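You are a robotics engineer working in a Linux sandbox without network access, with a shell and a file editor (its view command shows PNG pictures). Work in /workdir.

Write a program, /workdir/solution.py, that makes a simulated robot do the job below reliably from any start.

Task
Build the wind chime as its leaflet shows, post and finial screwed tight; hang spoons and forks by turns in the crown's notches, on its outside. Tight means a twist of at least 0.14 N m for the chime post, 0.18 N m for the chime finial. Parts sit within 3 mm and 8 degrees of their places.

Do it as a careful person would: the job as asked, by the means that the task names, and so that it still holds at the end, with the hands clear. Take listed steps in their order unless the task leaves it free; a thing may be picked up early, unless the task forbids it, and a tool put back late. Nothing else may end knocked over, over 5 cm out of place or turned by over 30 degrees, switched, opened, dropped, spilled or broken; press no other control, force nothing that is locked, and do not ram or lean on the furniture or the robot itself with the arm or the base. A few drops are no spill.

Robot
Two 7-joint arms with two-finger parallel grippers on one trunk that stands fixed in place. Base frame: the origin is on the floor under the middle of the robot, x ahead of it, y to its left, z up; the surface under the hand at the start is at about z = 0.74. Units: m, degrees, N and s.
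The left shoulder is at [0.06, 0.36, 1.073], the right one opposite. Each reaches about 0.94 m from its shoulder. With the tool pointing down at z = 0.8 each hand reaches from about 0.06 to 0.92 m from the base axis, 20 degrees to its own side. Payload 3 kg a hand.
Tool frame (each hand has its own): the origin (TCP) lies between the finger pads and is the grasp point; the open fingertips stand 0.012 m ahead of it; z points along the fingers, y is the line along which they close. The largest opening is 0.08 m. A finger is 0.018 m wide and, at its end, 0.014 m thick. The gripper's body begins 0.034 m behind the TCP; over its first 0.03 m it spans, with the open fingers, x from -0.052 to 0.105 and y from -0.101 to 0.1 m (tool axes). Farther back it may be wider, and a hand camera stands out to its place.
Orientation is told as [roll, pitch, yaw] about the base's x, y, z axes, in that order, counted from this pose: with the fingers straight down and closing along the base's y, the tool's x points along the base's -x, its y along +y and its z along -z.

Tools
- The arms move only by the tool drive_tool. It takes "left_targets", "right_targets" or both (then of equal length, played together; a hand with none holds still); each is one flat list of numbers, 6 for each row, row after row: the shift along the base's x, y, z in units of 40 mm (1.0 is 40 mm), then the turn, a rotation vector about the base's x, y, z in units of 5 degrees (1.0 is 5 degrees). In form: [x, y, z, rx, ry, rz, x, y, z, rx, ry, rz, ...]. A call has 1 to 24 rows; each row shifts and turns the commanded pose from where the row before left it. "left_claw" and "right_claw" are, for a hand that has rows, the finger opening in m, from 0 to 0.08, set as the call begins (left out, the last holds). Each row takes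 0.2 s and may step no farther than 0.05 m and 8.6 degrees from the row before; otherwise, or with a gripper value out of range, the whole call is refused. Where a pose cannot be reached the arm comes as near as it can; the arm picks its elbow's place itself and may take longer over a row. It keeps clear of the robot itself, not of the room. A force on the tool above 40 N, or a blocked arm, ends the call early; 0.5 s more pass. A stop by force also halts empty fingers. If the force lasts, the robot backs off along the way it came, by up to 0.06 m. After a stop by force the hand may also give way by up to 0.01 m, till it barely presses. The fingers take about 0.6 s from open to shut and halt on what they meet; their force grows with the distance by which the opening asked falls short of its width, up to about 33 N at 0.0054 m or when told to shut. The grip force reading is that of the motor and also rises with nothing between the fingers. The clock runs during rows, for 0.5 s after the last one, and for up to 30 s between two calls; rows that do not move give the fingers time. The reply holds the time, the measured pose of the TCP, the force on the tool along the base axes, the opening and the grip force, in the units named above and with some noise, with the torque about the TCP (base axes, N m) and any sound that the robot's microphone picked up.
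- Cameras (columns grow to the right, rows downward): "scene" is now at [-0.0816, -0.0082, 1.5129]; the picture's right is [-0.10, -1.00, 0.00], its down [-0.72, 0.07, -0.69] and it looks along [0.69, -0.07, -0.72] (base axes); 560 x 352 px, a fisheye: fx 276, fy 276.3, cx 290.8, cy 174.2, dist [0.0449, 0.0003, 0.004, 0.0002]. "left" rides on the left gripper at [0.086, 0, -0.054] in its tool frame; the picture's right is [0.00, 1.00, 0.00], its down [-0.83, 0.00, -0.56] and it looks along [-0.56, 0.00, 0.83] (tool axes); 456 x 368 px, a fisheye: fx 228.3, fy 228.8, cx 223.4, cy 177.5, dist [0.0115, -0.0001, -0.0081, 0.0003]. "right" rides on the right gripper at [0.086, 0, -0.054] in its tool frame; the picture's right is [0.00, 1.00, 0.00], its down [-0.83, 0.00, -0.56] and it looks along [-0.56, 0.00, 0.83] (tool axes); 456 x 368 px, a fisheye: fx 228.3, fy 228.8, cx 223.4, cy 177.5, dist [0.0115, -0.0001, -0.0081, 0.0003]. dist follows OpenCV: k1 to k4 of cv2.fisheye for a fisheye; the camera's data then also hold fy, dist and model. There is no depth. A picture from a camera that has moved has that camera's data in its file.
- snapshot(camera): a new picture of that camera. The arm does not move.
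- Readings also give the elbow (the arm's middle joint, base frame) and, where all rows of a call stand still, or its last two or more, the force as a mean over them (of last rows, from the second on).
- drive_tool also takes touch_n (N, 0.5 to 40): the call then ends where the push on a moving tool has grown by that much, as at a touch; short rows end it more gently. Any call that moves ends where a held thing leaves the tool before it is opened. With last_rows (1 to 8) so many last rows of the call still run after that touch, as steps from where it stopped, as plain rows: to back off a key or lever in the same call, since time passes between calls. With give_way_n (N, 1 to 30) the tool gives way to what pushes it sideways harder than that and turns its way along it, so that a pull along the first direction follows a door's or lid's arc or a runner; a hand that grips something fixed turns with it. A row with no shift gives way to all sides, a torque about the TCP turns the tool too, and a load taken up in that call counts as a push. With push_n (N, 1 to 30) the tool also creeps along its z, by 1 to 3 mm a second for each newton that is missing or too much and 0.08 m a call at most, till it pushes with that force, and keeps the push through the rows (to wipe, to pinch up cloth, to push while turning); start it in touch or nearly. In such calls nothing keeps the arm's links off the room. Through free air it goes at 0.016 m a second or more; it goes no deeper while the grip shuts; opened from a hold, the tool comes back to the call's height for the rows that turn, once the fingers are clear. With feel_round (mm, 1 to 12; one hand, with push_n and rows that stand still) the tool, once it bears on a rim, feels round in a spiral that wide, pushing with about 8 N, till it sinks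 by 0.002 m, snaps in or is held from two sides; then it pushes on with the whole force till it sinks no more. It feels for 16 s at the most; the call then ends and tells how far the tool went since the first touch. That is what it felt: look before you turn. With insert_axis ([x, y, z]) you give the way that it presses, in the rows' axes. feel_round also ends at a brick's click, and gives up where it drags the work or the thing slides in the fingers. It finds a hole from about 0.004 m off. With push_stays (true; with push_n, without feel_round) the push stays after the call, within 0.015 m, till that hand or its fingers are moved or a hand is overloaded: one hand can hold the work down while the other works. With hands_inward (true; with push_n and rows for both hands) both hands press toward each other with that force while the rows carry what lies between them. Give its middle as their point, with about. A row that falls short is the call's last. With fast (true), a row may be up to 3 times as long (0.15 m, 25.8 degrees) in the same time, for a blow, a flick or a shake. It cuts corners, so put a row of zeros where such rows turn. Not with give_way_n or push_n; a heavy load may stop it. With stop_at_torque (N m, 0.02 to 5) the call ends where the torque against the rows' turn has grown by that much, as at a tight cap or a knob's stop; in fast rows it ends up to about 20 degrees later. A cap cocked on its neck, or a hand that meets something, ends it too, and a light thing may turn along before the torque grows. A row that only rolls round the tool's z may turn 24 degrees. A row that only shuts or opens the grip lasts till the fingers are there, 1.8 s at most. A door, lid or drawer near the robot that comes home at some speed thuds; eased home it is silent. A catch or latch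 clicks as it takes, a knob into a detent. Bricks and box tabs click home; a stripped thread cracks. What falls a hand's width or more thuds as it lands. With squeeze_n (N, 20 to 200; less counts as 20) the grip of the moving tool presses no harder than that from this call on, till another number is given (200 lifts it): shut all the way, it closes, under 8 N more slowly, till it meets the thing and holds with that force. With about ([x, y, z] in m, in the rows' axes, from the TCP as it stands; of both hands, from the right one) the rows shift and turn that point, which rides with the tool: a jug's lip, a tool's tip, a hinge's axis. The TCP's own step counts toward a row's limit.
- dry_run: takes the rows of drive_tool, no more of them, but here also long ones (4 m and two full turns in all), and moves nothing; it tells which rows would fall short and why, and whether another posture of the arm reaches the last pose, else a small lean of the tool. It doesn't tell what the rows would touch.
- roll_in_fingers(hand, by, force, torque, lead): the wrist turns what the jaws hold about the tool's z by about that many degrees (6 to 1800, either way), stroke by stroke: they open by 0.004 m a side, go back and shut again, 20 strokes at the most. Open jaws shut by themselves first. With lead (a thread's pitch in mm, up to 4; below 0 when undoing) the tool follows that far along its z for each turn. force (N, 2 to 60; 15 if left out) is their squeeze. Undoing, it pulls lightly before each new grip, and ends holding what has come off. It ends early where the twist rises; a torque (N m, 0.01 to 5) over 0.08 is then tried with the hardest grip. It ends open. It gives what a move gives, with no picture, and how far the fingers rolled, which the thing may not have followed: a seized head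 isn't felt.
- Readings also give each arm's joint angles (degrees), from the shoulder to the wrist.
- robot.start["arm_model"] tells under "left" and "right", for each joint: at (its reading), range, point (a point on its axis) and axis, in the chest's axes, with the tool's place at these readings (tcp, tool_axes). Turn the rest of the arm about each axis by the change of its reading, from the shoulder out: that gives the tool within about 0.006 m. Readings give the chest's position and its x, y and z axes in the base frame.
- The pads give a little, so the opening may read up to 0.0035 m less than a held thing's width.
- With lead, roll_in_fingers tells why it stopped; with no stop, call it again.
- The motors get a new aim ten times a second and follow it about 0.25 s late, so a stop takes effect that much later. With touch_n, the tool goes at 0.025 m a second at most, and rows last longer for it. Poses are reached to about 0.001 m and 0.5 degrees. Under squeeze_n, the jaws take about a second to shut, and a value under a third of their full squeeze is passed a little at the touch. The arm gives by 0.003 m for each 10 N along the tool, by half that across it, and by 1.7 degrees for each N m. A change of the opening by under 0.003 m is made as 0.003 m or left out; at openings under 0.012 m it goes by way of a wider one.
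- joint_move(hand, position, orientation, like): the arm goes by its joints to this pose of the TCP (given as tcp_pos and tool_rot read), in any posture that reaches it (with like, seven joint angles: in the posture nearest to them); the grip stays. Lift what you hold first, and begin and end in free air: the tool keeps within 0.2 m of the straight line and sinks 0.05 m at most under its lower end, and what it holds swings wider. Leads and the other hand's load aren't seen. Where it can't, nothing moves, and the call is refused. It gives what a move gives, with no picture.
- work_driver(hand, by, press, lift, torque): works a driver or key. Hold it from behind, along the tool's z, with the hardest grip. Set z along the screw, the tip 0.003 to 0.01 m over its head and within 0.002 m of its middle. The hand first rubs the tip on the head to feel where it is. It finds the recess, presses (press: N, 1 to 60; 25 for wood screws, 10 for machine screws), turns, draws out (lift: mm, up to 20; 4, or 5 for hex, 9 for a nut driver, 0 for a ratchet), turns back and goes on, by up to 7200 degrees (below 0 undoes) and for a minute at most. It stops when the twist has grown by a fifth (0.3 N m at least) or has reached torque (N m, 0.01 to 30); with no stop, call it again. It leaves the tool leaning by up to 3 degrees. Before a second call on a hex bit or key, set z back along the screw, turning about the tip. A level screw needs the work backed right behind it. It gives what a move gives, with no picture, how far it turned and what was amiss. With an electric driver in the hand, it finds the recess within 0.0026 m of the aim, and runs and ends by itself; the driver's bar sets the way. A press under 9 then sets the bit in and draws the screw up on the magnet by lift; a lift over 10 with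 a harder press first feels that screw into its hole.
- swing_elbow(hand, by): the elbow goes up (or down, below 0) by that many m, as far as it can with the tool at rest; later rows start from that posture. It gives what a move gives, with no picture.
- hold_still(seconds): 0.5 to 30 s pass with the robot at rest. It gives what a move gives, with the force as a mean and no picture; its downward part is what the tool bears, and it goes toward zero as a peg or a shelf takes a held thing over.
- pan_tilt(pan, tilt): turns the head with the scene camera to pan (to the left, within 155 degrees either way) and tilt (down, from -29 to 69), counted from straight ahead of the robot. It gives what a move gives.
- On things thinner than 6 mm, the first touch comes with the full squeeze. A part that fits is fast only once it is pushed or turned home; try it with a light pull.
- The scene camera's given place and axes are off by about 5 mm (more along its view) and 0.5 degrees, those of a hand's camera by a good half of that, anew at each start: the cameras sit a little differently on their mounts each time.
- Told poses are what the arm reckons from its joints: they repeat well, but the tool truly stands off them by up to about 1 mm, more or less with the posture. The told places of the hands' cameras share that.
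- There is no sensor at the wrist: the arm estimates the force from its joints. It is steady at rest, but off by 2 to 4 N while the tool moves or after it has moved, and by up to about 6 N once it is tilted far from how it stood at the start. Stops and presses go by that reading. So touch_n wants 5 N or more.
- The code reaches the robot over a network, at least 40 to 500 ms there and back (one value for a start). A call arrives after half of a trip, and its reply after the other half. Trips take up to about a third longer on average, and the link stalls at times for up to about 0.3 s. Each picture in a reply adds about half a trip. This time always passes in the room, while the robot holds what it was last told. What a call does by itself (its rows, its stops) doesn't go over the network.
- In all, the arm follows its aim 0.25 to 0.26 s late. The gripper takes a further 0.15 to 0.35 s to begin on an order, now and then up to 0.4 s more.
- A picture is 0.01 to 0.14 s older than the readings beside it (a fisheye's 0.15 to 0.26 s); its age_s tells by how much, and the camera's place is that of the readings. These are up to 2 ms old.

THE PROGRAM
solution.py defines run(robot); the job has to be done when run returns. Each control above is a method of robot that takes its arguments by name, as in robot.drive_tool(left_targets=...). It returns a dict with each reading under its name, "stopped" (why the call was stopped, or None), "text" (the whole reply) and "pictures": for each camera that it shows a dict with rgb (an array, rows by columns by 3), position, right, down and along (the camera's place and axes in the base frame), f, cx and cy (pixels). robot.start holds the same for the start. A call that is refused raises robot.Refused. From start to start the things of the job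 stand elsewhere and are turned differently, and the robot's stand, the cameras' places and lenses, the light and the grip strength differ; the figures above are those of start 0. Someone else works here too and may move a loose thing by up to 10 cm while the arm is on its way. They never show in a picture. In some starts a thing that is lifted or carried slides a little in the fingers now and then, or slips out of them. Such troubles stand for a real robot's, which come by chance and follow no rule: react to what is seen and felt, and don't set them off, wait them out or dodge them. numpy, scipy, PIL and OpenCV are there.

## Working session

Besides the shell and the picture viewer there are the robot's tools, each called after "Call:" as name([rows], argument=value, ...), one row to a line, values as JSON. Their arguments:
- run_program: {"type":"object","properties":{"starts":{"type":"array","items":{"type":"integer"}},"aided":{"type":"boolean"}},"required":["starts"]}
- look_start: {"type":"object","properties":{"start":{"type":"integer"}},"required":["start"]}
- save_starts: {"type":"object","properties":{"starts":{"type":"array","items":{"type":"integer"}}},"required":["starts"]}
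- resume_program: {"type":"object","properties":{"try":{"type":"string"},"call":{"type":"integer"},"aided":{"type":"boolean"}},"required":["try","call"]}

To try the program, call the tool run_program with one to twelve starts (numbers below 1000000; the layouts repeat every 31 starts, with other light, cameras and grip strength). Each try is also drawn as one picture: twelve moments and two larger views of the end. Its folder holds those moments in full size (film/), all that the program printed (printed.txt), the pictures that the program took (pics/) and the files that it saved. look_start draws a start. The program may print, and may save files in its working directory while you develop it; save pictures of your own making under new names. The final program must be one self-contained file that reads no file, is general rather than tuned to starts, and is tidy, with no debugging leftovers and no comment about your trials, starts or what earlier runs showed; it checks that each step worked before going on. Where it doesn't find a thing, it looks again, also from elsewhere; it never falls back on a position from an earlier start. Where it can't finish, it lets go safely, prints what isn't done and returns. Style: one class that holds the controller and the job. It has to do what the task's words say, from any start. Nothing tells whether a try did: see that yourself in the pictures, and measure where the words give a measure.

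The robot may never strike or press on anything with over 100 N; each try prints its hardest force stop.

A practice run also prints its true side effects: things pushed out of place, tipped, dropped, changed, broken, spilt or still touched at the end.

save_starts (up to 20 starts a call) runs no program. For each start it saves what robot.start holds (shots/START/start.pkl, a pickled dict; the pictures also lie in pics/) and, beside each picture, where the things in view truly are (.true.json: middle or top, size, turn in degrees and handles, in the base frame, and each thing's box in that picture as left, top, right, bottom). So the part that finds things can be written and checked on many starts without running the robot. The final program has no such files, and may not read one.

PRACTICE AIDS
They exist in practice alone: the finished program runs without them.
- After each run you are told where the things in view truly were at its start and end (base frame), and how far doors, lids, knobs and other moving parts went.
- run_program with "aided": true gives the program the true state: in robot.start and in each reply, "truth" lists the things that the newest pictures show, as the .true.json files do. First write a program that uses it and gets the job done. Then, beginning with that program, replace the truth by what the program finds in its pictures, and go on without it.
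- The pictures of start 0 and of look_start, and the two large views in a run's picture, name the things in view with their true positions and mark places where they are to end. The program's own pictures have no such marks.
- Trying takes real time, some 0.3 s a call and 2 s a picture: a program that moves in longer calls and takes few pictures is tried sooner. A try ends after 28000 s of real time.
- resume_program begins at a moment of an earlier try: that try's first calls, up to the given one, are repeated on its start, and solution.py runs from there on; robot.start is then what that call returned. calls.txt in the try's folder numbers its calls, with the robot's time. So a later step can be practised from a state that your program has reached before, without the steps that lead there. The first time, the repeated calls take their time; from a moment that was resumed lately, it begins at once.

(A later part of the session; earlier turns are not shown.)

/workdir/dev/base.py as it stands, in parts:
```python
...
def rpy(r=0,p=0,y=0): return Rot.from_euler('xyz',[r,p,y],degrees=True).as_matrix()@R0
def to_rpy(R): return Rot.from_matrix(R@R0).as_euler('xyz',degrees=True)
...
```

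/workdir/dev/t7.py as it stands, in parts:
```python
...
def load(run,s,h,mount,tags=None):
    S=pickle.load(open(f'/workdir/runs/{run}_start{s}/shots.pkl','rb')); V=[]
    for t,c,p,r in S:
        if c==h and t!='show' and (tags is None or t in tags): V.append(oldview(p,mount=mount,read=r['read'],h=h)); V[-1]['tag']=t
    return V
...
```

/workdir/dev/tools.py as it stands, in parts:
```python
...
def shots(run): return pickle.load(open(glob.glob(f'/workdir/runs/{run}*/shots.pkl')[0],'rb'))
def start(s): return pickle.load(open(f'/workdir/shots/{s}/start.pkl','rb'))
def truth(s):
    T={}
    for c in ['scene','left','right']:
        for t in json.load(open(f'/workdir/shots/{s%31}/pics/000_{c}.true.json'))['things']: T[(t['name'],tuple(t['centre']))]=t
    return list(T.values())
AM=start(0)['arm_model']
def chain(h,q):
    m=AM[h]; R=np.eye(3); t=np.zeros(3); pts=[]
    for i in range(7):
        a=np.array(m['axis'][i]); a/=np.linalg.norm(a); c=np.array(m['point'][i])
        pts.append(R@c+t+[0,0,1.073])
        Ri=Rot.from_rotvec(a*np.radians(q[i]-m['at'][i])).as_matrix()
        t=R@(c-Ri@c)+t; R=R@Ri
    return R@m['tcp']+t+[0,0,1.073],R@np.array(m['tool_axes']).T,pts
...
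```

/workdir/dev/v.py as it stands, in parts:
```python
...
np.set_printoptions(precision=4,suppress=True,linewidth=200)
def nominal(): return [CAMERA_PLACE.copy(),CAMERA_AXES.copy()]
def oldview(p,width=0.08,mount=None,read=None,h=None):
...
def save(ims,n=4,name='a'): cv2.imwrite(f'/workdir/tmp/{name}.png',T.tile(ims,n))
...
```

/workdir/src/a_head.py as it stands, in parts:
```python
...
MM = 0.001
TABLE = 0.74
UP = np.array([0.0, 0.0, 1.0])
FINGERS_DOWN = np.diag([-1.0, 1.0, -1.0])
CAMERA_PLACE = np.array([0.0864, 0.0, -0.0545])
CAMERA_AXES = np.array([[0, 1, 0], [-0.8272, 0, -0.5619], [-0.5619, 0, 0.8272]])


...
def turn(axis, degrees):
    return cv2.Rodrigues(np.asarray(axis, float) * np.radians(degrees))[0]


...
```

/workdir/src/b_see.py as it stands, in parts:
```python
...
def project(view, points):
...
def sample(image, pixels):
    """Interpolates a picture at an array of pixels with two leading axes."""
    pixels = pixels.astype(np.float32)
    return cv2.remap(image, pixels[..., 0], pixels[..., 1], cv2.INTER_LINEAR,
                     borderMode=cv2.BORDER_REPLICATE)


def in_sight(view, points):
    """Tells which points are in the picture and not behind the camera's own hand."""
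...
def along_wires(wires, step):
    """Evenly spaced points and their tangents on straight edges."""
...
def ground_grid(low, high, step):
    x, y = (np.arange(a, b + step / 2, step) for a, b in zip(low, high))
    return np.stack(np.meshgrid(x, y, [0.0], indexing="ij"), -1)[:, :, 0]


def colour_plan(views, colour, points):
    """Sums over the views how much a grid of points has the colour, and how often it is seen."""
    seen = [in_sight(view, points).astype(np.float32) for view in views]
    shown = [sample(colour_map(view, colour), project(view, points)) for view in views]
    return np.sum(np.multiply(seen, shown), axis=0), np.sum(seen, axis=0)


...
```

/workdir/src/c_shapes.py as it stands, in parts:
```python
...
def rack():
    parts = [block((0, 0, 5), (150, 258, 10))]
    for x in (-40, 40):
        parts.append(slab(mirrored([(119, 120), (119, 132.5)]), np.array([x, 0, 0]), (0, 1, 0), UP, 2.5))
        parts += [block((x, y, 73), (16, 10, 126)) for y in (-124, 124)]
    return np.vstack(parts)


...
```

```bash
cd /workdir && cat dev/base.py dev/kin.py dev/e8.py dev/e9.py dev/e11.py && cat dev/tools.py
```

```text
import numpy as np, cv2, pickle
from scipy.spatial.transform import Rotation as Rot
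R0=np.diag([-1.,1,-1])
def rpy(r=0,p=0,y=0): return Rot.from_euler('xyz',[r,p,y],degrees=True).as_matrix()@R0
def to_rpy(R): return Rot.from_matrix(R@R0).as_euler('xyz',degrees=True)
class Bot:
    def __init__(s,robot):
        s.r=robot; s.last=robot.start; s.n=0; s.shots=[]
        s.cmd={h:s.pose(h) for h in('left','right')}
    def pose(s,h): return np.array(s.last[h+'_tcp_pos']),rpy(*s.last[h+'_tool_rot'])
    def brief(s,h,tag=''):
        l=s.last
        print(tag,h,'t',l['t'],l[h+'_tcp_pos'],l[h+'_tool_rot'],'F',l[h+'_wrist_force'],'T',l[h+'_ft_torque'],'w',l[h+'_width'],l[h+'_grip_force'],'stop',l['stopped'])
    def move(s,h,p=None,R=None,claw=None,step=0.04,rstep=8.0,hold=0,**kw):
        p0,Ra=s.cmd[h]
        p=p0 if p is None else np.array(p,float); R=Ra if R is None else R
        rv=Rot.from_matrix(R@Ra.T).as_rotvec(degrees=True)
        n=max(1,int(np.ceil(max(np.linalg.norm(p-p0)/step,np.linalg.norm(rv)/rstep))))
        rows=[list((p-p0)/n/0.04)+list(rv/n/5)]*n+[[0]*6]*hold
        while rows:
            a={h+'_targets':[float(v) for r in rows[:24] for v in r]}
            if claw is not None: a[h+'_claw']=claw
            s.last=s.r.drive_tool(**a,**kw); rows=rows[24:]
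            if s.last['stopped']:
                s.cmd[h]=s.pose(h); return s.last
        s.cmd[h]=(p,R)
        return s.last
    def snap(s,c,tag=''):
        r=s.r.snapshot(camera=c); pic=r['pictures'][c]
        s.shots.append((tag,c,pic,{k:v for k,v in r.items() if k!='pictures'}))
        return pic
    def save(s): pickle.dump(s.shots,open('shots.pkl','wb'))
    def go(s,h,p=None,R=None,tag='',**k):
        r=s.move(h,p,R,**k)
        if tag or r['stopped']: s.brief(h,tag); s.extra(r)
        return r
    def extra(s,r):
        for l in r['text'].split('\n'):
            if not l.startswith(('t:','left_','right_','chest','head','left joints','right joints')): print('    >',l)
    def call(s,name,h,**k):
        r=s.last=getattr(s.r,name)(hand=h,**k); s.cmd[h]=s.pose(h); s.brief(h,name); s.extra(r); return r
    def tr(s,c,*names):
        r=s.r.snapshot(camera=c); s.shots.append(('tr',c,r['pictures'][c],{}))
        for t in r['truth']:
            if any(n in t['name'] for n in names): print('    =',t['name'],t['centre'],t['yaw'],t['tilt'],t['foot_top_z'])
def skew(a): return np.array([[0,-a[2],a[1]],[a[2],0,-a[0]],[-a[1],a[0],0]])
class Arm:
    def __init__(s,m,chest):
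        s.at=np.array(m['at']); s.lo,s.hi=np.array(m['range']).T
        s.point=np.array(m['point'])+chest; s.axis=np.array(m['axis']); s.axis/=np.linalg.norm(s.axis,axis=1)[:,None]
        s.tcp=np.array(m['tcp'])+chest; s.tool=Rot.from_matrix(np.array(m['tool_axes']).T).as_matrix()
        s.K=np.array([skew(a) for a in s.axis]); s.KK=s.K@s.K
    def fk(s,q):
        a=np.radians(q-s.at)[:,None,None]; Rs=np.eye(3)+np.sin(a)*s.K+(1-np.cos(a))*s.KK
        R=np.eye(3); t=np.zeros(3); P=np.empty((7,3)); A=np.empty((7,3))
        for i in range(7):
            P[i]=R@s.point[i]+t; A[i]=R@s.axis[i]; R=R@Rs[i]; t=P[i]-R@s.point[i]
        return R@s.tcp+t,R@s.tool,P,A
    def ik(s,p,R,q,margin=6):
        q=np.array(q,float)
        for _ in range(60):
            a,B,P,A=s.fk(q); e=np.r_[p-a,0.3*cv2.Rodrigues(R@B.T)[0][:,0]]
            if e@e<1e-7: return q
            J=np.vstack([np.cross(A,a-P).T,0.3*A.T])
            g=J.T@e; J[:,((q<=s.lo+margin)&(g<0))|((q>=s.hi-margin)&(g>0))]=0
            d=np.degrees(J.T@np.linalg.solve(J@J.T+2e-4*np.eye(6),e))
            q=np.clip(q+d*min(1,15/np.abs(d).max()),s.lo+margin,s.hi-margin)
        return None
def aim(az,tilt,flip=False):
    R=rpy(0,-tilt,az)
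    return R@np.diag([-1.,-1,1]) if flip else R
def run(robot):
    b=Bot(robot); go=b.go; L='left'
    def jm(h,p,R,like): 
        b.call('joint_move',h,position=[float(v) for v in p],orientation=[float(v) for v in to_rpy(R)],like=like); print(b.last[h+'_joint angles']); b.cmd[h]=(np.array(p,float),R)
    c=np.array([0.639,-0.099,0])
    go(L,b.pose(L)[0]+[0,0,0.05],claw=0.05)
    go(L,[0.52,-0.1,1.03])
    R=aim(35,72,True); d=np.array([np.cos(np.radians(35)),np.sin(np.radians(35)),0])
    g=c+[0,0,0.793]-0.004*R[:,2]
    jm(L,g-0.08*d+[0,0,0.1],R,[50,57,0,85,-95,64,-40])
    go(L,g-0.06*d+[0,0,0.02],hold=1); b.snap(L,'sock')
    go(L,g,step=0.005,touch_n=6,tag='in'); b.snap(L,'sock')
    go(L,claw=0.0,tag='grip'); b.tr(L,'post','foot')
    for az in(20,5,-5):
        R=aim(az,72,True); go(L,c+[0,0,0.793]-0.004*R[:,2],R,rstep=2,tag='turn'); b.tr(L,'post','foot')
    r=robot.hold_still(seconds=1); print(r['left_ft_torque'],r['left_wrist_force'])
    go(L,claw=0.05,tag='open')
    r=robot.hold_still(seconds=1); print(r['left_ft_torque'],r['left_wrist_force'])
    go(L,b.cmd[L][0]+[-0.07,0,0.03]); go(L,b.cmd[L][0]+[-0.03,0,0.1]); b.tr(L,'post','foot')
    jm(L,[0.55,0.1,1.0],rpy(),[25,30,10,85,-5,65,35])
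    def thread(name,p,w,R=rpy(),top=0.002):
        p=np.array(p); q=c+[0,-0.0007,0]
        go(L,[p[0],p[1],0.9],R,claw=w); go(L,p+[0,0,0.04]); go(L,p,step=0.01,hold=2); b.snap(L,name+'0')
        go(L,claw=0.0,hold=2,tag='grip '+name); b.snap(L,name+'1')
        z=0.995+p[2]-0.748+(0.008 if p[2]<0.757 else 0)
        go(L,[0.64,0.1,z+0.02]); go(L,q+[0,0,z+0.02]); go(L,q+[0,0,z+0.004],hold=2,step=0.02); b.snap(L,name+'2')
        r=go(L,q+[0,0,0.982+(0.05 if name=='tube' else 0)],step=0.004,touch_n=5,tag='down')
        if r['stopped']:
            go(L,hold=3,push_n=5,feel_round=3,tag='feel'); b.cmd[L]=b.pose(L)
        b.snap(L,name+'3')
        go(L,claw=w,hold=3,tag='release'); go(L,q+[0,0,1.04]); b.tr(L,name,'foot'); go(L,[0.64,0.1,1.04])
    thread('disc',[0.64,0.195,0.7655],0.04)
    thread('tube',[0.775,0.215,0.80],0.04,rpy(0,-10,0))
    thread('bead',[0.646,0.282,0.754],0.04)
    thread('crown',[0.8,0.09,0.7665],0.036,rpy(0,-15,0))
    thread('bead',[0.667,0.327,0.754],0.04)
    thread('dome',[0.67,0.065,0.776],0.04)
    for p,R in[([0.56,-0.1,1.0],rpy(0,-45,0)),([0.56,-0.1,0.95],rpy(0,-55,0))]:
        go(L,p,R,hold=1); b.snap(L,'stack')
    go(L,[0.53,0.07,0.9],rpy())
    for p,R in[([0.6,0.07,0.80],rpy(0,0,0)),([0.561,0.069,0.79],rpy(0,0,-80)),([0.561,0.03,0.80],rpy(0,0,-80)),([0.561,0.09,0.79],rpy(0,-20,-80))]:
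        go(L,p,R,hold=1,claw=0.08); b.tr(L,'finial')
    b.save()
def run(robot):
    b=Bot(robot); go=b.go; L='left'
    c=np.array([0.638,-0.1,0])
    b.last=robot.hold_still(seconds=5); b.brief(L,'held'); b.snap(L,'c')
    r=go(L,c+[0.001,0,0.982],step=0.004,touch_n=5,tag='down'); b.snap(L,'c')
    if r['stopped']:
        go(L,hold=3,push_n=5,feel_round=3,insert_axis=[0,0,-1],tag='feel'); b.cmd[L]=b.pose(L)
    b.snap(L,'c')
    go(L,claw=0.036,hold=3,tag='release'); go(L,c+[0,0,1.04]); b.tr(L,'crown','foot'); go(L,[0.64,0.1,1.04])
    def thread(name,p,w,R=rpy(),top=0.002):
        p=np.array(p); q=c
        go(L,[p[0],p[1],0.9],R,claw=w); b.tr(L,name); go(L,p+[0,0,0.04]); go(L,p,step=0.01,hold=2); b.snap(L,name+'0')
        go(L,claw=0.0,hold=2,tag='grip '+name); b.snap(L,name+'1')
        z=0.995+p[2]-0.748+(0.008 if p[2]<0.757 else 0)
        go(L,[0.64,0.1,z+0.02]); go(L,q+[0,0,z+0.02]); go(L,q+[0,0,z+0.004],hold=2,step=0.02); b.snap(L,name+'2')
        r=go(L,q+[0,0,0.982],step=0.004,touch_n=5,tag='down')
        if r['stopped']:
            go(L,hold=3,push_n=5,feel_round=3,tag='feel'); b.cmd[L]=b.pose(L)
        b.snap(L,name+'3')
        go(L,claw=w,hold=3,tag='release'); go(L,q+[0,0,1.04]); b.tr(L,name,'foot'); go(L,[0.64,0.1,1.04])
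    thread('bead',[0.667,0.327,0.754],0.04)
    thread('dome',[0.67,0.065,0.775],0.04)
    for p,R in[([0.56,-0.1,1.0],rpy(0,-45,0)),([0.54,-0.1,0.96],rpy(0,-55,0))]:
        go(L,p,R,hold=1); b.snap(L,'stack')
    go(L,[0.5,0.07,0.95],rpy()); go(L,[0.56,0.07,0.85],rpy())
    b.save()
def run(robot):
    b=Bot(robot); go=b.go; L='left'; Rt='right'
    def snap(h,tag):
        b.snap(h,tag); b.shots[-1][3]['read']={k:v for k,v in b.last.items() if k not in('pictures','truth')}
    TT=robot.start['truth']
    def tr(n): return [t for t in TT if n in t['name']]
    def d(a): return np.array([np.cos(np.radians(a)),np.sin(np.radians(a)),0])
    go(Rt,[0.45,-0.4,1.05],rpy())
    for n,z in(('dome',0.80),('disc',0.79),('foot',0.83)):
        p=np.array(tr(n)[0]['centre']); p[2]=z
        go(L,[p[0],p[1],0.98],rpy())
        go(L,p+[0.06,0,0.05+(0.04 if n=='foot' else 0)],rpy(0,-5,0),hold=1); snap(L,n)
        for yaw in((0,70,-70) if n!='foot' else (0,-30,-60)):
            go(L,p,rpy(0,0,yaw),hold=1); snap(L,n)
        go(L,p+[-0.04,0,0.03],rpy(0,-35,0),hold=1); snap(L,n)
        go(L,[p[0]-0.04,p[1],0.98],rpy())
    p=np.array(tr('crown')[0]['centre'])
    for o,R in(([-0.08,-0.02,0.08],rpy(0,-15,0)),([0,-0.02,0.1],rpy(0,-20,0)),([-0.04,-0.04,0.06],rpy(0,-20,30)),([-0.06,-0.01,0.06],rpy(0,-35,0))):
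        go(L,p+o,R,hold=1); snap(L,'crown')
    go(L,[0.6,0.15,1.0],rpy())
    sp=sorted(tr('spoon'),key=lambda t:-t['centre'][1]); fk=sorted(tr('fork'),key=lambda t:-t['centre'][1])
    yaw=sp[0]['yaw']+90; f=d(yaw); s=d(yaw+90)
    for n,t in(('spoon',sp[1]),('fork',fk[0])):
        p=np.array(t['centre']); p[2]=0.9
        for o,R in((-0.06*f+[0,0,0.05],rpy(0,-20,yaw)),(0.05*f+[0,0,0.05],rpy(0,0,yaw)),([0,0,0.025],rpy(0,0,yaw)),(0.02*s+[0,0,0.035],rpy(0,0,yaw-60))):
            go(Rt,p+o,R,hold=1,claw=0.08); snap(Rt,n)
    p=np.array(sp[0]['centre']); p[2]=0.9; R=rpy(0,0,yaw)
    go(Rt,p+[0,0,0.04],R,claw=0.034); go(Rt,p+[0,0,-0.002],step=0.01,touch_n=6,hold=1,tag='at'); snap(Rt,'grip0')
    go(Rt,claw=0,tag='grip'); snap(Rt,'grip1')
    go(Rt,p+[0,0,0.014],step=0.004,hold=1,tag='lift'); snap(Rt,'grip2')
    go(Rt,p+[0,0,0.014]-0.018*f,step=0.005,tag='out'); go(Rt,p+[0,0,0.1]-0.018*f,step=0.02)
    go(Rt,[0.55,-0.15,1.0],rpy(),hold=1,tag='show'); snap(Rt,'held')
    go(L,[0.55,0.0,0.97],rpy(0,-55,-90),hold=1); snap(L,'show')
    go(Rt,[0.55,-0.08,1.04],rpy(),hold=1); snap(L,'show')
    go(Rt,[0.55,-0.08,1.04],rpy(0,0,80),hold=1); snap(L,'show')
    go(Rt,[0.55,-0.08,1.04],rpy(0,0,40),hold=1); snap(L,'show')
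    b.save()
import numpy as np, cv2, pickle, glob, json
from scipy.spatial.transform import Rotation as Rot
from scipy.optimize import least_squares
R0=np.diag([-1.,1,-1])
def rpy(r=0,p=0,y=0): return Rot.from_euler('xyz',[r,p,y],degrees=True).as_matrix()@R0
def to_rpy(R): return Rot.from_matrix(R@R0).as_euler('xyz',degrees=True)
def rays(p,uv):
    uv=np.asarray(uv,float); x=(uv[...,0]-p['cx'])/p['f']; y=(uv[...,1]-p['cy'])/p['fy']
    r=np.hypot(x,y)+1e-12; t=r.copy(); k=p['dist']
    for _ in range(8): t=r/(1+k[0]*t**2+k[1]*t**4+k[2]*t**6+k[3]*t**8)
    s=np.sin(t)/r
    return (x*s)[...,None]*p['right']+(y*s)[...,None]*p['down']+np.cos(t)[...,None]*p['along']
def proj(p,P):
    d=np.asarray(P,float)-p['position']; x=d@p['right']; y=d@p['down']; z=d@p['along']
    r=np.hypot(x,y)+1e-12; t=np.arctan2(r,z); k=p['dist']
    s=t*(1+k[0]*t**2+k[1]*t**4+k[2]*t**6+k[3]*t**8)/r
    return np.stack([p['cx']+p['f']*x*s,p['cy']+p['fy']*y*s],-1)
def tri(obs):
    A=np.zeros((3,3)); b=np.zeros(3)
    for p,uv in obs:
        v=rays(p,uv); v=v/np.linalg.norm(v); M=np.eye(3)-np.outer(v,v); A+=M; b+=M@p['position']
    return np.linalg.solve(A,b)
def onz(p,uv,z):
    v=rays(p,uv); return p['position']+v*((z-p['position'][2])/v[...,2])[...,None]
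def warp(p,o,ex,ey,w,h,res):
    """picture on the plane through o (middle); ex right, ey down"""
    u=(np.arange(int(w/res))-int(w/res)/2+.5)*res; v=(np.arange(int(h/res))-int(h/res)/2+.5)*res
    P=np.asarray(o,float)+u[None,:,None]*np.asarray(ex,float)+v[:,None,None]*np.asarray(ey,float)
    uv=proj(p,P).astype(np.float32)
    return cv2.remap(np.ascontiguousarray(p['rgb'][...,::-1]),uv[...,0],uv[...,1],cv2.INTER_CUBIC)
def view(p,c,size,res,grid=0.01,vertical=False):
    """virtual view toward c, upright; with a mm grid on its rim"""
    c=np.asarray(c,float); a=c-p['position']; a/=np.linalg.norm(a)
    ex=np.cross(a,[0,0,1.]); ex/=np.linalg.norm(ex); ey=np.array([0,0,-1.]) if vertical else np.cross(a,ex)
    w,h=(size,size) if np.isscalar(size) else size
    im=warp(p,c,ex,ey,w,h,res); ticks(im,res,grid); return im
def ticks(im,res,grid):
    H,W=im.shape[:2]
    for i in range(-40,41):
        x=int(round(W/2-.5+i*grid/res)); y=int(round(H/2-.5+i*grid/res)); L=14 if i==0 else 7
        if 0<=x<W: im[:L,x]=(255,255,0); im[-L:,x]=(255,255,0)
        if 0<=y<H: im[y,:L]=(255,255,0); im[y,-L:]=(255,255,0)
def top(p,c,size,res,grid=0.01):
    im=warp(p,c,[0,-1,0],[-1,0,0],size,size,res); ticks(im,res,grid); return im
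def tile(ims,n):
    H=max(i.shape[0] for i in ims); W=max(i.shape[1] for i in ims)
    ims=[cv2.copyMakeBorder(i,0,H-i.shape[0]+2,0,W-i.shape[1]+2,cv2.BORDER_CONSTANT) for i in ims]
    while len(ims)%n: ims.append(np.zeros_like(ims[0]))
    return np.vstack([np.hstack(ims[i:i+n]) for i in range(0,len(ims),n)])
def shots(run): return pickle.load(open(glob.glob(f'/workdir/runs/{run}*/shots.pkl')[0],'rb'))
def start(s): return pickle.load(open(f'/workdir/shots/{s}/start.pkl','rb'))
def truth(s):
    T={}
    for c in ['scene','left','right']:
        for t in json.load(open(f'/workdir/shots/{s%31}/pics/000_{c}.true.json'))['things']: T[(t['name'],tuple(t['centre']))]=t
    return list(T.values())
AM=start(0)['arm_model']
def chain(h,q):
    m=AM[h]; R=np.eye(3); t=np.zeros(3); pts=[]
    for i in range(7):
        a=np.array(m['axis'][i]); a/=np.linalg.norm(a); c=np.array(m['point'][i])
        pts.append(R@c+t+[0,0,1.073])
        Ri=Rot.from_rotvec(a*np.radians(q[i]-m['at'][i])).as_matrix()
        t=R@(c-Ri@c)+t; R=R@Ri
    return R@m['tcp']+t+[0,0,1.073],R@np.array(m['tool_axes']).T,pts
def ik(h,p,R,q0=None,w=0.002):
    m=AM[h]; lo,hi=np.array(m['range']).T; q0=np.array(m['at'] if q0 is None else q0,float)
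    def f(q):
        a,B,_=chain(h,q); return np.r_[(a-p)*1000,Rot.from_matrix(B@R.T).as_rotvec(degrees=True),w*(q-q0)]
    r=least_squares(f,np.clip(q0,lo+1,hi-1),bounds=(lo,hi)); return r.x,np.linalg.norm(r.fun[:6])
```

View /workdir/start0/pics/000_scene.png

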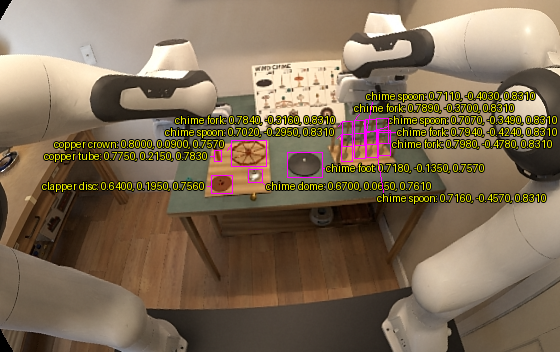

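```bash
cd /workdir && cat > dev/t8.py <<'E'
from t7 import *
ims=[]
for s in range(12):
    V=load('014',s,'left',nominal()); W=load('014',s,'right',nominal())
    g=ground_grid((0.48,-0.58),(1.0,0.52),0.0022)+[0,0,0.75]
    acc=np.zeros(g.shape); n=np.zeros(g.shape[:2])
    for v in V+W:
        w=in_sight(v,g)*(np.clip((v['eye'][2]-0.75)/np.linalg.norm(g-v['eye'],axis=-1),0,1)**30)
        acc+=w[...,None]*sample(v['rgb'],project(v,g)); n+=w
    im=(acc/(n[...,None]+1e-20)).clip(0,255).astype(np.uint8)[::-1,::-1,::-1].copy()
    cv2.putText(im,str(s),(5,20),0,0.7,(255,255,255),2)
    ims.append(im)
save(ims,3)
print(T.truth(0)[0])
E
cd dev && python t8.py
```

```text
{'name': 'chime foot', 'centre': [0.718, -0.135, 0.757], 'size': [0.136, 0.136, 0.034], 'yaw': 70.0, 'tilt': 0, 'foot_top_z': [0.74, 0.774], 'box': [267, 130, 330, 189]}
```

View /workdir/tmp/a.png

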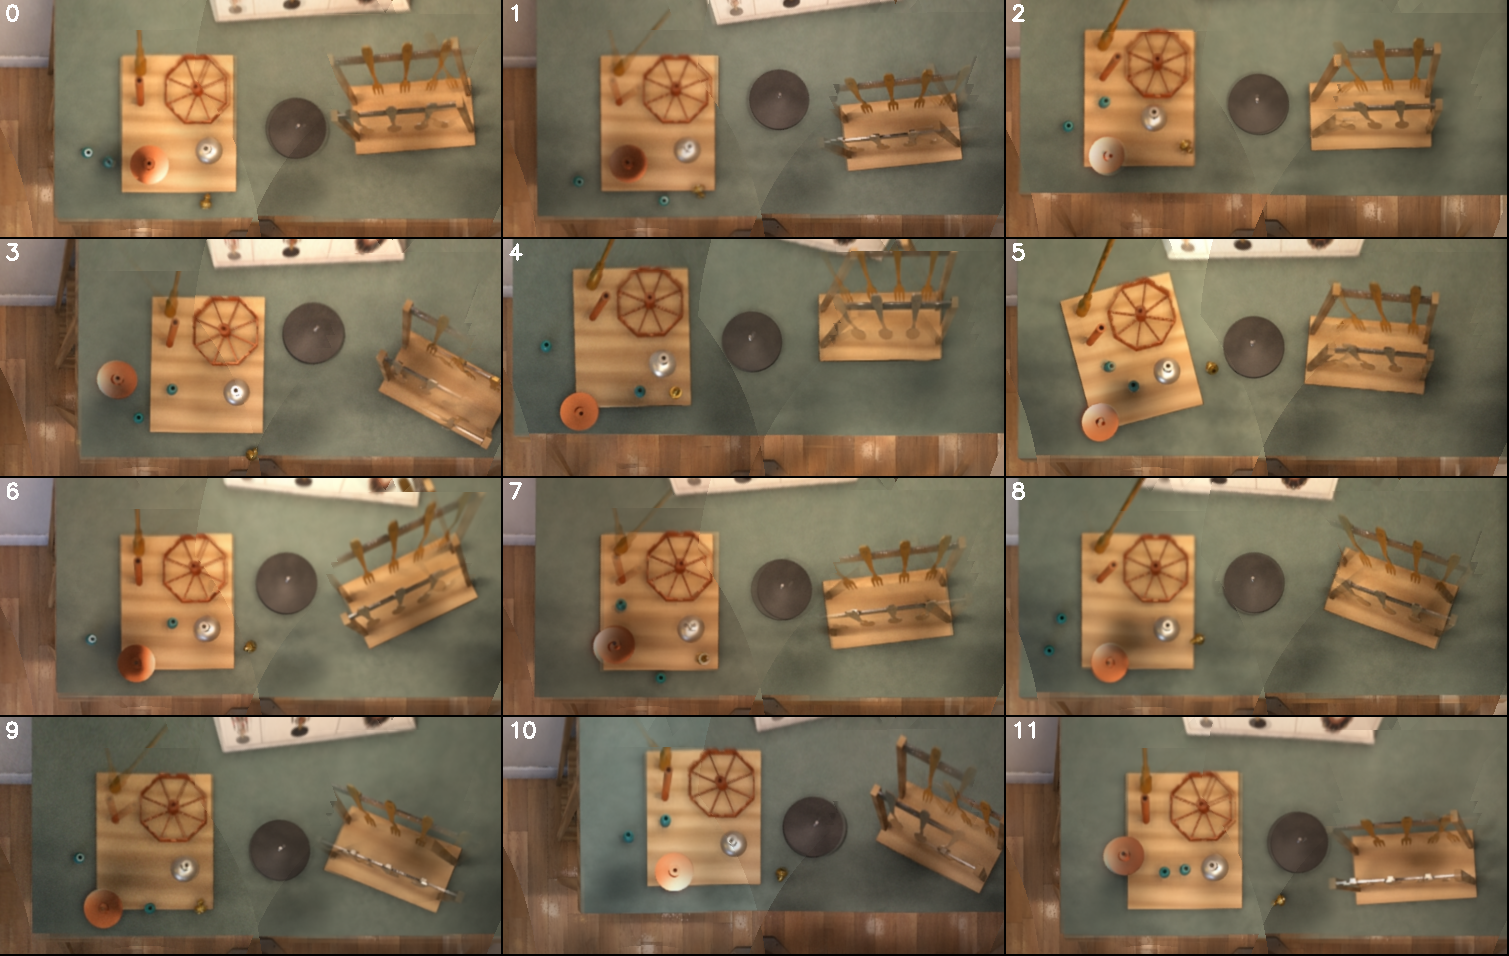

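```bash
cd /workdir/dev && cat > t9.py <<'E'
from v import *
for h in('left','right'):
    m=T.AM[h]; print(h); print(np.array(m['range']).T); print(np.array(m['point'])); print(np.array(m['axis'])); print(m['at'],m['tcp'])
for s in range(0,31,5):
    S=T.start(s); o=[]
    for h in('left','right'):
        p=S['pictures'][h]; R=T.rpy(*S[h+'_tool_rot']); o+= [((p['position']-np.array(S[h+'_tcp_pos']))@R*1000).round(1), (p['along']@R).round(3), round(p['f']), S[h+'_tool_rot'],S[h+'_tcp_pos']]
    print(s,*o,S['chest position'])
print([k for k in S])
E
python t9.py; sed -n 1,60p ../runs/011_start0/printed.txt | cut -c1-220
```

```text
left
[[-164.  -99. -164.    6. -164.  -33. -209.]
 [ 164.   99.  164.  174.  164.  179.  119.]]
[[ 0.06    0.36    0.    ]
 [ 0.06    0.36    0.    ]
 [-0.0212  0.3805  0.3047]
 [ 0.0523  0.3501  0.3264]
 [ 0.3992  0.2153  0.2008]
 [ 0.3992  0.2153  0.2008]
 [ 0.4814  0.1843  0.0937]]
[[ 0.      0.     -1.    ]
 [ 0.2452  0.9695  0.    ]
 [ 0.2571 -0.065  -0.9642]
 [ 0.3735  0.9269  0.0371]
 [-0.8039  0.3035  0.5114]
 [ 0.3531  0.9356  0.    ]
 [ 0.0013 -0.0005  1.    ]]
[14.19, -15.38, 8.04, 136.02, 2.47, 59.32, 20.58] [0.4813, 0.1843, -0.0063]
right
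[[-164.  -99. -164.    6. -164.  -33. -209.]
 [ 164.   99.  164.  174.  164.  179.  119.]]
[[ 0.06   -0.36    0.    ]
 [ 0.06   -0.36    0.    ]
 [ 0.0245 -0.3631  0.314 ]
 [ 0.1058 -0.3525  0.3233]
 [ 0.4826 -0.3041  0.2236]
 [ 0.4826 -0.3041  0.2236]
 [ 0.5698 -0.2929  0.1166]]
[[ 0.      0.      1.    ]
 [-0.0878  0.9961  0.    ]
 [-0.1124 -0.0099  0.9936]
 [-0.1288  0.9917 -0.0047]
 [ 0.8852  0.1128 -0.4512]
 [-0.1264  0.992   0.    ]
 [-0.0002  0.     -1.    ]]
[5.04, -6.48, 2.38, 123.3, 0.3, 63.19, 7.3] [0.5698, -0.2929, 0.0166]
0 [ 85.8   1.  -55.1] [-0.563  0.002  0.826] 228 [0.0, 0.1, -0.1] [0.4812, 0.1844, 1.0666] [ 86.9   0.1 -54.6] [-0.563  0.002  0.827] 228 [0.0, 0.0, 0.0] [0.5699, -0.2928, 1.0895] [-0.0001, 0.0, 1.073]
5 [ 85.1  -0.3 -55.3] [-0.562  0.     0.827] 228 [0.0, 0.0, 0.0] [0.4611, 0.2613, 1.0722] [ 86.    0.6 -54.4] [-0.562  0.001  0.827] 228 [0.0, 0.0, 0.0] [0.5945, -0.2966, 1.0263] [0.0, 0.0001, 1.0729]
10 [ 87.6   0.1 -55.1] [-0.563  0.001  0.827] 228 [0.0, 0.1, 0.1] [0.5442, 0.1859, 1.0088] [ 86.1  -0.7 -54.2] [-0.563  0.     0.827] 228 [0.0, 0.1, 0.0] [0.5544, -0.3811, 1.0845] [-0.0, 0.0001, 1.0729]
15 [ 86.    1.3 -55.1] [-0.562 -0.     0.827] 228 [0.0, 0.0, 0.0] [0.487, 0.262, 1.0325] [ 87.   -0.3 -54.5] [-0.561  0.001  0.828] 228 [0.0, 0.0, 0.0] [0.5167, -0.1673, 1.0599] [0.0, 0.0, 1.0729]
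20 [ 86.2  -1.1 -55.1] [-0.563  0.     0.827] 228 [0.0, 0.0, 0.0] [0.5984, 0.2524, 1.0019] [ 86.    0.2 -53.9] [-0.564  0.001  0.826] 228 [-0.1, 0.0, 0.0] [0.6433, -0.2558, 1.0331] [0.0001, 0.0, 1.073]
25 [ 85.3   0.1 -55. ] [-0.562  0.001  0.827] 228 [0.0, 0.0, 0.0] [0.539, 0.2432, 1.0618] [ 86.5   0.7 -54.3] [-0.563  0.     0.827] 228 [0.0, 0.1, 0.1] [0.532, -0.1983, 1.0429] [0.0, 0.0, 1.0729]
30 [ 86.4   0.8 -54.8] [-0.563 -0.002  0.826] 228 [-0.1, 0.0, 0.0] [0.6023, 0.1615, 1.0726] [ 86.6  -0.4 -54.3] [-0.563 -0.001  0.826] 228 [0.0, 0.0, -0.1] [0.5793, -0.2687, 1.1082] [-0.0, -0.0, 1.0731]
['stopped', 'text', 't', 'left_tcp_pos', 'left_tool_rot', 'left_wrist_force', 'left_ft_torque', 'left_width', 'left_grip_force', 'left_joint angles', 'left_elbow', 'right_tcp_pos', 'right_tool_rot', 'right_wrist_force', 'right_ft_torque', 'right_width', 'right_grip_force', 'right_joint angles', 'right_elbow', 'chest position', 'chest axes', 'head pan, tilt', 'pictures', 'arm_model']
0.015 0.0 [(-0.09, -0.11), (-0.07, -0.08), (-0.02, -0.04), (-0.07, -0.07), (-0.08, -0.08), (-0.13, -0.13)] [-0.07666667 -0.085     ]
0.0 32.8 [(0.07, 0.06), (-0.21, -0.21), (-0.01, -0.02), (-0.05, -0.05), (-0.05, -0.06), (-0.05, -0.05)] [-0.05  -0.055]
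0.015 0.1 [(-0.04, -0.04), (-0.04, -0.05), (-0.04, -0.05), (-0.04, -0.04), (-0.04, -0.05), (-0.05, -0.04)] [-0.04166667 -0.045     ]
0.0 32.7 [(-0.12, -0.12), (-0.12, -0.11), (-0.12, -0.11), (-0.11, -0.11), (-0.12, -0.12), (-0.13, -0.13)] [-0.12       -0.11666667]
    = chime foot [0.639, -0.1, 0.757] 73.0 0 [0.74, 0.774]
    = chime post [0.639, -0.1, 0.878] -74.0 0 [0.762, 0.995]
 left t 258.6 [0.6397, -0.0989, 0.9805] [0.1, 0.3, 84.9] F [-4.9, 1.0, 1.2] T [0.19, -0.2, -0.12] w 0.0076 32.8 stop None
 left t 259.9 [0.6395, -0.0988, 0.9805] [0.1, 0.2, 94.9] F [-3.6, -0.3, 1.9] T [0.0, -0.03, -0.1] w 0.0077 33.2 stop None
    = chime foot [0.639, -0.101, 0.757] 73.0 0 [0.74, 0.774]
    = chime post [0.639, -0.101, 0.878] -74.0 0 [0.762, 0.995]
 left t 262.4 [0.6397, -0.0985, 0.9805] [0.1, 0.4, 85.1] F [-0.8, 1.6, 1.1] T [-0.06, -0.07, 0.0] w 0.0076 33.4 stop stopped in row 8 (left hand): the torque grew by the amount asked; the commanded pose is now the measur
    = chime foot [0.639, -0.1, 0.757] 73.0 0 [0.74, 0.774]
    = chime post [0.639, -0.1, 0.878] -74.0 0 [0.762, 0.995]
 left t 265.8 [0.6397, -0.0986, 0.9805] [0.1, 0.4, 85.1] F [-0.6, 2.1, 1.0] T [-0.05, -0.09, 0.0] w 0.0078 20.1 stop None
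 left t 267.0 [0.6397, -0.0986, 0.9805] [0.1, 0.4, 85.1] F [-0.7, 2.4, 4.7] T [-0.02, -0.06, 0.01] w 0.0078 20.1 stop None
 left t 268.2 [0.6397, -0.0987, 0.9805] [0.0, 0.5, 85.0] F [-0.8, 2.8, 8.2] T [-0.01, -0.02, 0.0] w 0.0078 19.8 stop None
 left t 269.3 [0.6397, -0.0987, 0.9805] [0.0, 0.6, 85.0] F [-1.1, 3.3, 11.6] T [-0.04, -0.03, 0.0] w 0.0078 20.1 stop None
 left t 270.5 [0.6396, -0.0985, 0.9789] [0.0, 0.6, 85.0] F [-1.7, 2.8, 12.4] T [-0.06, 0.02, -0.03] w 0.0078 19.4 stop None
 left t 271.6 [0.6396, -0.0989, 0.9774] [0.0, 0.6, 85.0] F [-1.6, 2.0, 12.4] T [0.15, 0.01, -0.02] w 0.0078 20.1 stop None
 left t 272.8 [0.6396, -0.099, 0.9771] [-0.1, 0.6, 85.0] F [-2.2, 1.9, 16.0] T [0.2, -0.11, 0.02] w 0.0078 20.2 stop None
```

```bash
cd /workdir/dev && cat > t9.py <<'E'
from v import *
S=pickle.load(open('/workdir/runs/014_start0/shots.pkl','rb'))
for t,c,p,r in S:
    r=r['read']; print(t,c,r[c+'_tcp_pos'],r[c+'_tool_rot'],r[c+'_joint angles'], T.to_rpy(T.chain(c,r[c+'_joint angles'])[1]).round(1))
print(r['text'])
E
python t9.py; grep -h "joints allow" ../runs/0*/printed.txt | sort | uniq -c | sort -rn | head -5 | cut -c1-250
```

```text
s0 left [0.4998, 0.3304, 1.0001] [0.0, 0.1, -0.1] [6.4, -12.8, -2.5, 144.2, -0.7, 48.6, 4.3] [-0.   0.  -0.1]
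s0 right [0.4796, -0.2003, 0.9998] [0.0, 0.0, -0.1] [10.9, -11.6, 9.8, 142.8, 2.6, 48.6, 18.9] [ 0.  -0.1 -0.1]
s1 left [0.5001, 0.1001, 0.9805] [0.1, 0.1, -0.1] [17.8, 0.6, 12.8, 132.3, -0.2, 47.2, 30.6] [ 0.1  0.1 -0.1]
s1 right [0.4793, -0.4203, 1.0] [0.0, 0.0, -0.1] [-1.3, -15.9, -6.9, 147.3, -2.5, 48.6, -6.2] [ 0.   0.1 -0.1]
s2 left [0.66, 0.0509, 1.0301] [-0.1, 0.0, 59.9] [21.9, 24.2, 6.4, 91.4, -2.9, 64.5, 88.9] [-0.1  0.  59.9]
s2 right [0.66, -0.4807, 1.0302] [-0.1, -0.1, 60.1] [-1.9, 13.2, -10.1, 107.7, 2.7, 59.3, -73.3] [-0.  -0.  60.2]
s3 left [0.62, 0.2009, 1.0313] [-0.2, 24.8, 0.0] [4.1, 23.6, 11.6, 90.1, 2.1, 90.6, 15.4] [-0.2 24.8  0.1]
s3 right [0.6596, -0.3605, 1.03] [-0.1, 25.2, -0.2] [9.4, 28.2, -12.0, 83.1, 4.6, 94.5, -3.1] [-0.  25.2 -0.1]
s4 left [0.6804, 0.3512, 1.0311] [0.1, -0.1, -70.2] [-11.8, 14.8, 13.7, 105.6, -4.0, 59.9, -66.7] [  0.1  -0.1 -70.2]
s4 right [0.6798, -0.1504, 1.0308] [0.1, 0.2, -70.2] [31.5, 20.9, -14.8, 97.0, 6.1, 62.8, 85.1] [  0.1   0.2 -70.3]
s5 left [0.5601, 0.2006, 0.9211] [-0.1, -20.1, -0.2] [6.5, 5.6, 8.9, 143.6, -27.5, 12.8, 41.0] [ -0.1 -20.1  -0.1]
s5 right [0.4993, -0.3004, 0.98] [0.0, -20.2, -0.4] [28.5, -17.2, -23.9, 157.7, -26.1, 19.7, 27.9] [ -0.  -20.2  -0.3]
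t: 15.1
left_tcp_pos: [0.5601, 0.2006, 0.9211]
left_tool_rot: [-0.1, -20.1, -0.2]
left_wrist_force: [0.3, 0.6, 0.0]
left_mean force: [0.18, 0.4, -0.17]
left_ft_torque: [-0.03, 0.1, -0.06]
left_width: 0.0
left_grip_force: 23.0
left_joint angles: [6.5, 5.6, 8.9, 143.6, -27.5, 12.8, 41.0]
left_elbow: [0.1699, 0.3348, 1.3801]
right_tcp_pos: [0.4993, -0.3004, 0.98]
right_tool_rot: [0.0, -20.2, -0.4]
right_wrist_force: [1.2, -1.7, -1.1]
right_mean force: [0.58, -1.53, -0.56]
right_ft_torque: [0.0, 0.43, -0.05]
right_width: 0.0
right_grip_force: 25.6
right_joint angles: [28.5, -17.2, -23.9, 157.7, -26.1, 19.7, 27.9]
right_elbow: [0.0571, -0.4, 1.3972]
left joints allow a turn about the tool's z of: [280.0, -80.0]
right joints allow a turn about the tool's z of: [150.0, -260.0]
chest position: [-0.0002, -0.0001, 1.073]
chest axes: [[1.0, -0.0001, 0.0], [0.0001, 1.0, 0.0001], [0.0, -0.0001, 1.0]]
head pan, tilt: [-5.7, 46.1]
      1 left joints allow a turn about the tool's z of: [260.0, -180.0]
      1 dict_keys(['stopped', 'text', 't', 'left_tcp_pos', 'left_tool_rot', 'left_wrist_force', 'left_ft_torque', 'left_width', 'left_grip_force', 'left_joint angles', 'left_elbow', 'right_tcp_pos', 'right_tool_rot', 'right_wrist_force', 'right_ft_to
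```

```bash
cd /workdir
python - <<'E'
import re
s=open('src/a_head.py').read()
s=re.sub(r'CAMERA_PLACE = .*\nCAMERA_AXES = .*\n','',s)
open('src/a_head.py','w').write(s)
s=open('dev/v.py').read()
s=s.replace("def nominal()","CAMERA_PLACE = np.array([0.0864, 0.0, -0.0545])\nCAMERA_AXES = np.array([[0, 1, 0], [-0.8272, 0, -0.5619], [-0.5619, 0, 0.8272]])\ndef nominal()").replace("[a-e]_*","[a-z]_*")
open('dev/v.py','w').write(s)
E
cat > src/d_room.py <<'E'


# ---------------------------------------------------------------- things and the room round them

def new_thing(kind, place, yaw=0.0):
    return dict(kind=kind, shape=SHAPES[kind], place=np.array(place, float), axes=turn(UP, yaw), support=0.0)


def refit(views, thing, shift, rise, tilt=0.0, spin=0.0, reaches=(4, 3, 2, 2, 1.5, 1.5)):
    """A copy of the thing fitted to the views, given how far off it may be (mm and degrees)."""
    thing = dict(thing, slack=np.array([shift * MM, shift * MM, rise * MM, tilt, tilt, spin]))
    fit(views, [thing], reaches)
    return thing


def point_of(thing, height):
    return thing["place"] + height * thing["axes"][:, 2]


def surface(thing):
    """Points all over a thing."""
    shape = thing["shape"]
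    if "surface" not in shape:
        points = [along_wires(shape["wires"], 0.008)[0]] if "wires" in shape else []
        profile = shape.get("profile", [])
        for a, b in zip(profile[1:], profile[2:]):
            for r, z in np.linspace(a, b, int(np.linalg.norm(b - a) / 0.006) + 1, endpoint=False):
                angle = np.linspace(0, 2 * np.pi, int(r / MM) + 4, endpoint=False)
                points.append(np.stack([r * np.cos(angle), r * np.sin(angle), np.full_like(angle, z)], 1))
        shape["surface"] = np.vstack(points)
    return thing["place"] + shape["surface"] @ thing["axes"].T


def hand_boxes(width):
    """The spans along the tool's axes of boxes round one half of a hand and its wrist."""
    w = width / 2 / MM
    return MM * np.array([
        [(-9, 9), (w, w + 14), (5, 12)], [(-9, 9), (w, w + 24), (-5, 5)], [(-11, 11), (w, w + 36), (-34, -5)],
        [(-24, 24), (0, 101), (-50, -34)], [(-32, 32), (0, 101), (-110, -50)],
        [(-52, -24), (0, 18), (-85, -41)], [(24, 96), (0, 20), (-85, -47)], [(96, 115), (0, 20), (-90, -60)],
        [(-55, 55), (0, 55), (-200, -110)], [(-90, 90), (0, 90), (-330, -200)]])


def gap(boxes, tcp, tool, points):
    """The distance from a hand's boxes to the nearest point."""
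    local = (points - tcp) @ tool
    local[:, 1] = np.abs(local[:, 1])
    local = local[((local > boxes[..., 0].min(0) - 0.03) & (local < boxes[..., 1].max(0) + 0.03)).all(1)]
    beyond = np.maximum(np.maximum(boxes[..., 0] - local[:, None], local[:, None] - boxes[..., 1]), 0)
    return float(np.sqrt((beyond ** 2).sum(-1).min(initial=0.03 ** 2)))


def corners(boxes, tcp, tool):
    local = np.array([boxes[:, [0, 1, 2], [x, 1, z]] * (1, y, 1) for x in (0, 1) for y in (-1, 1) for z in (0, 1)])
    return tcp + local.reshape(-1, 3) @ tool.T


def inside(plate, points):
    """How far points lie within the outline of the board or the rack."""
    local = (points - plate["place"]) @ plate["axes"]
    return (plate["shape"]["half"] - np.abs(local[..., :2])).min(-1)
E
cat > dev/t10.py <<'E'
from t7 import *
ims=[]
for s in range(12):
    V=load('014',s,'left',nominal(),('s0','s1','s3'))+load('014',s,'right',nominal(),('s0','s1','s3'))
    g=ground_grid((0.42,-0.4),(0.95,0.3),0.004)+TABLE*UP
    tot,seen=colour_plan(V,'cloth',g)
    im=np.dstack([tot/(seen+.01),(tot>0.8)*1.,tot/(seen+.01)])
    ims.append(cv2.resize((im*255).astype(np.uint8)[::-1,::-1],None,fx=1.5,fy=1.5))
save(ims,4)
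E
cd dev && python t10.py
```

```text
(no output)
```

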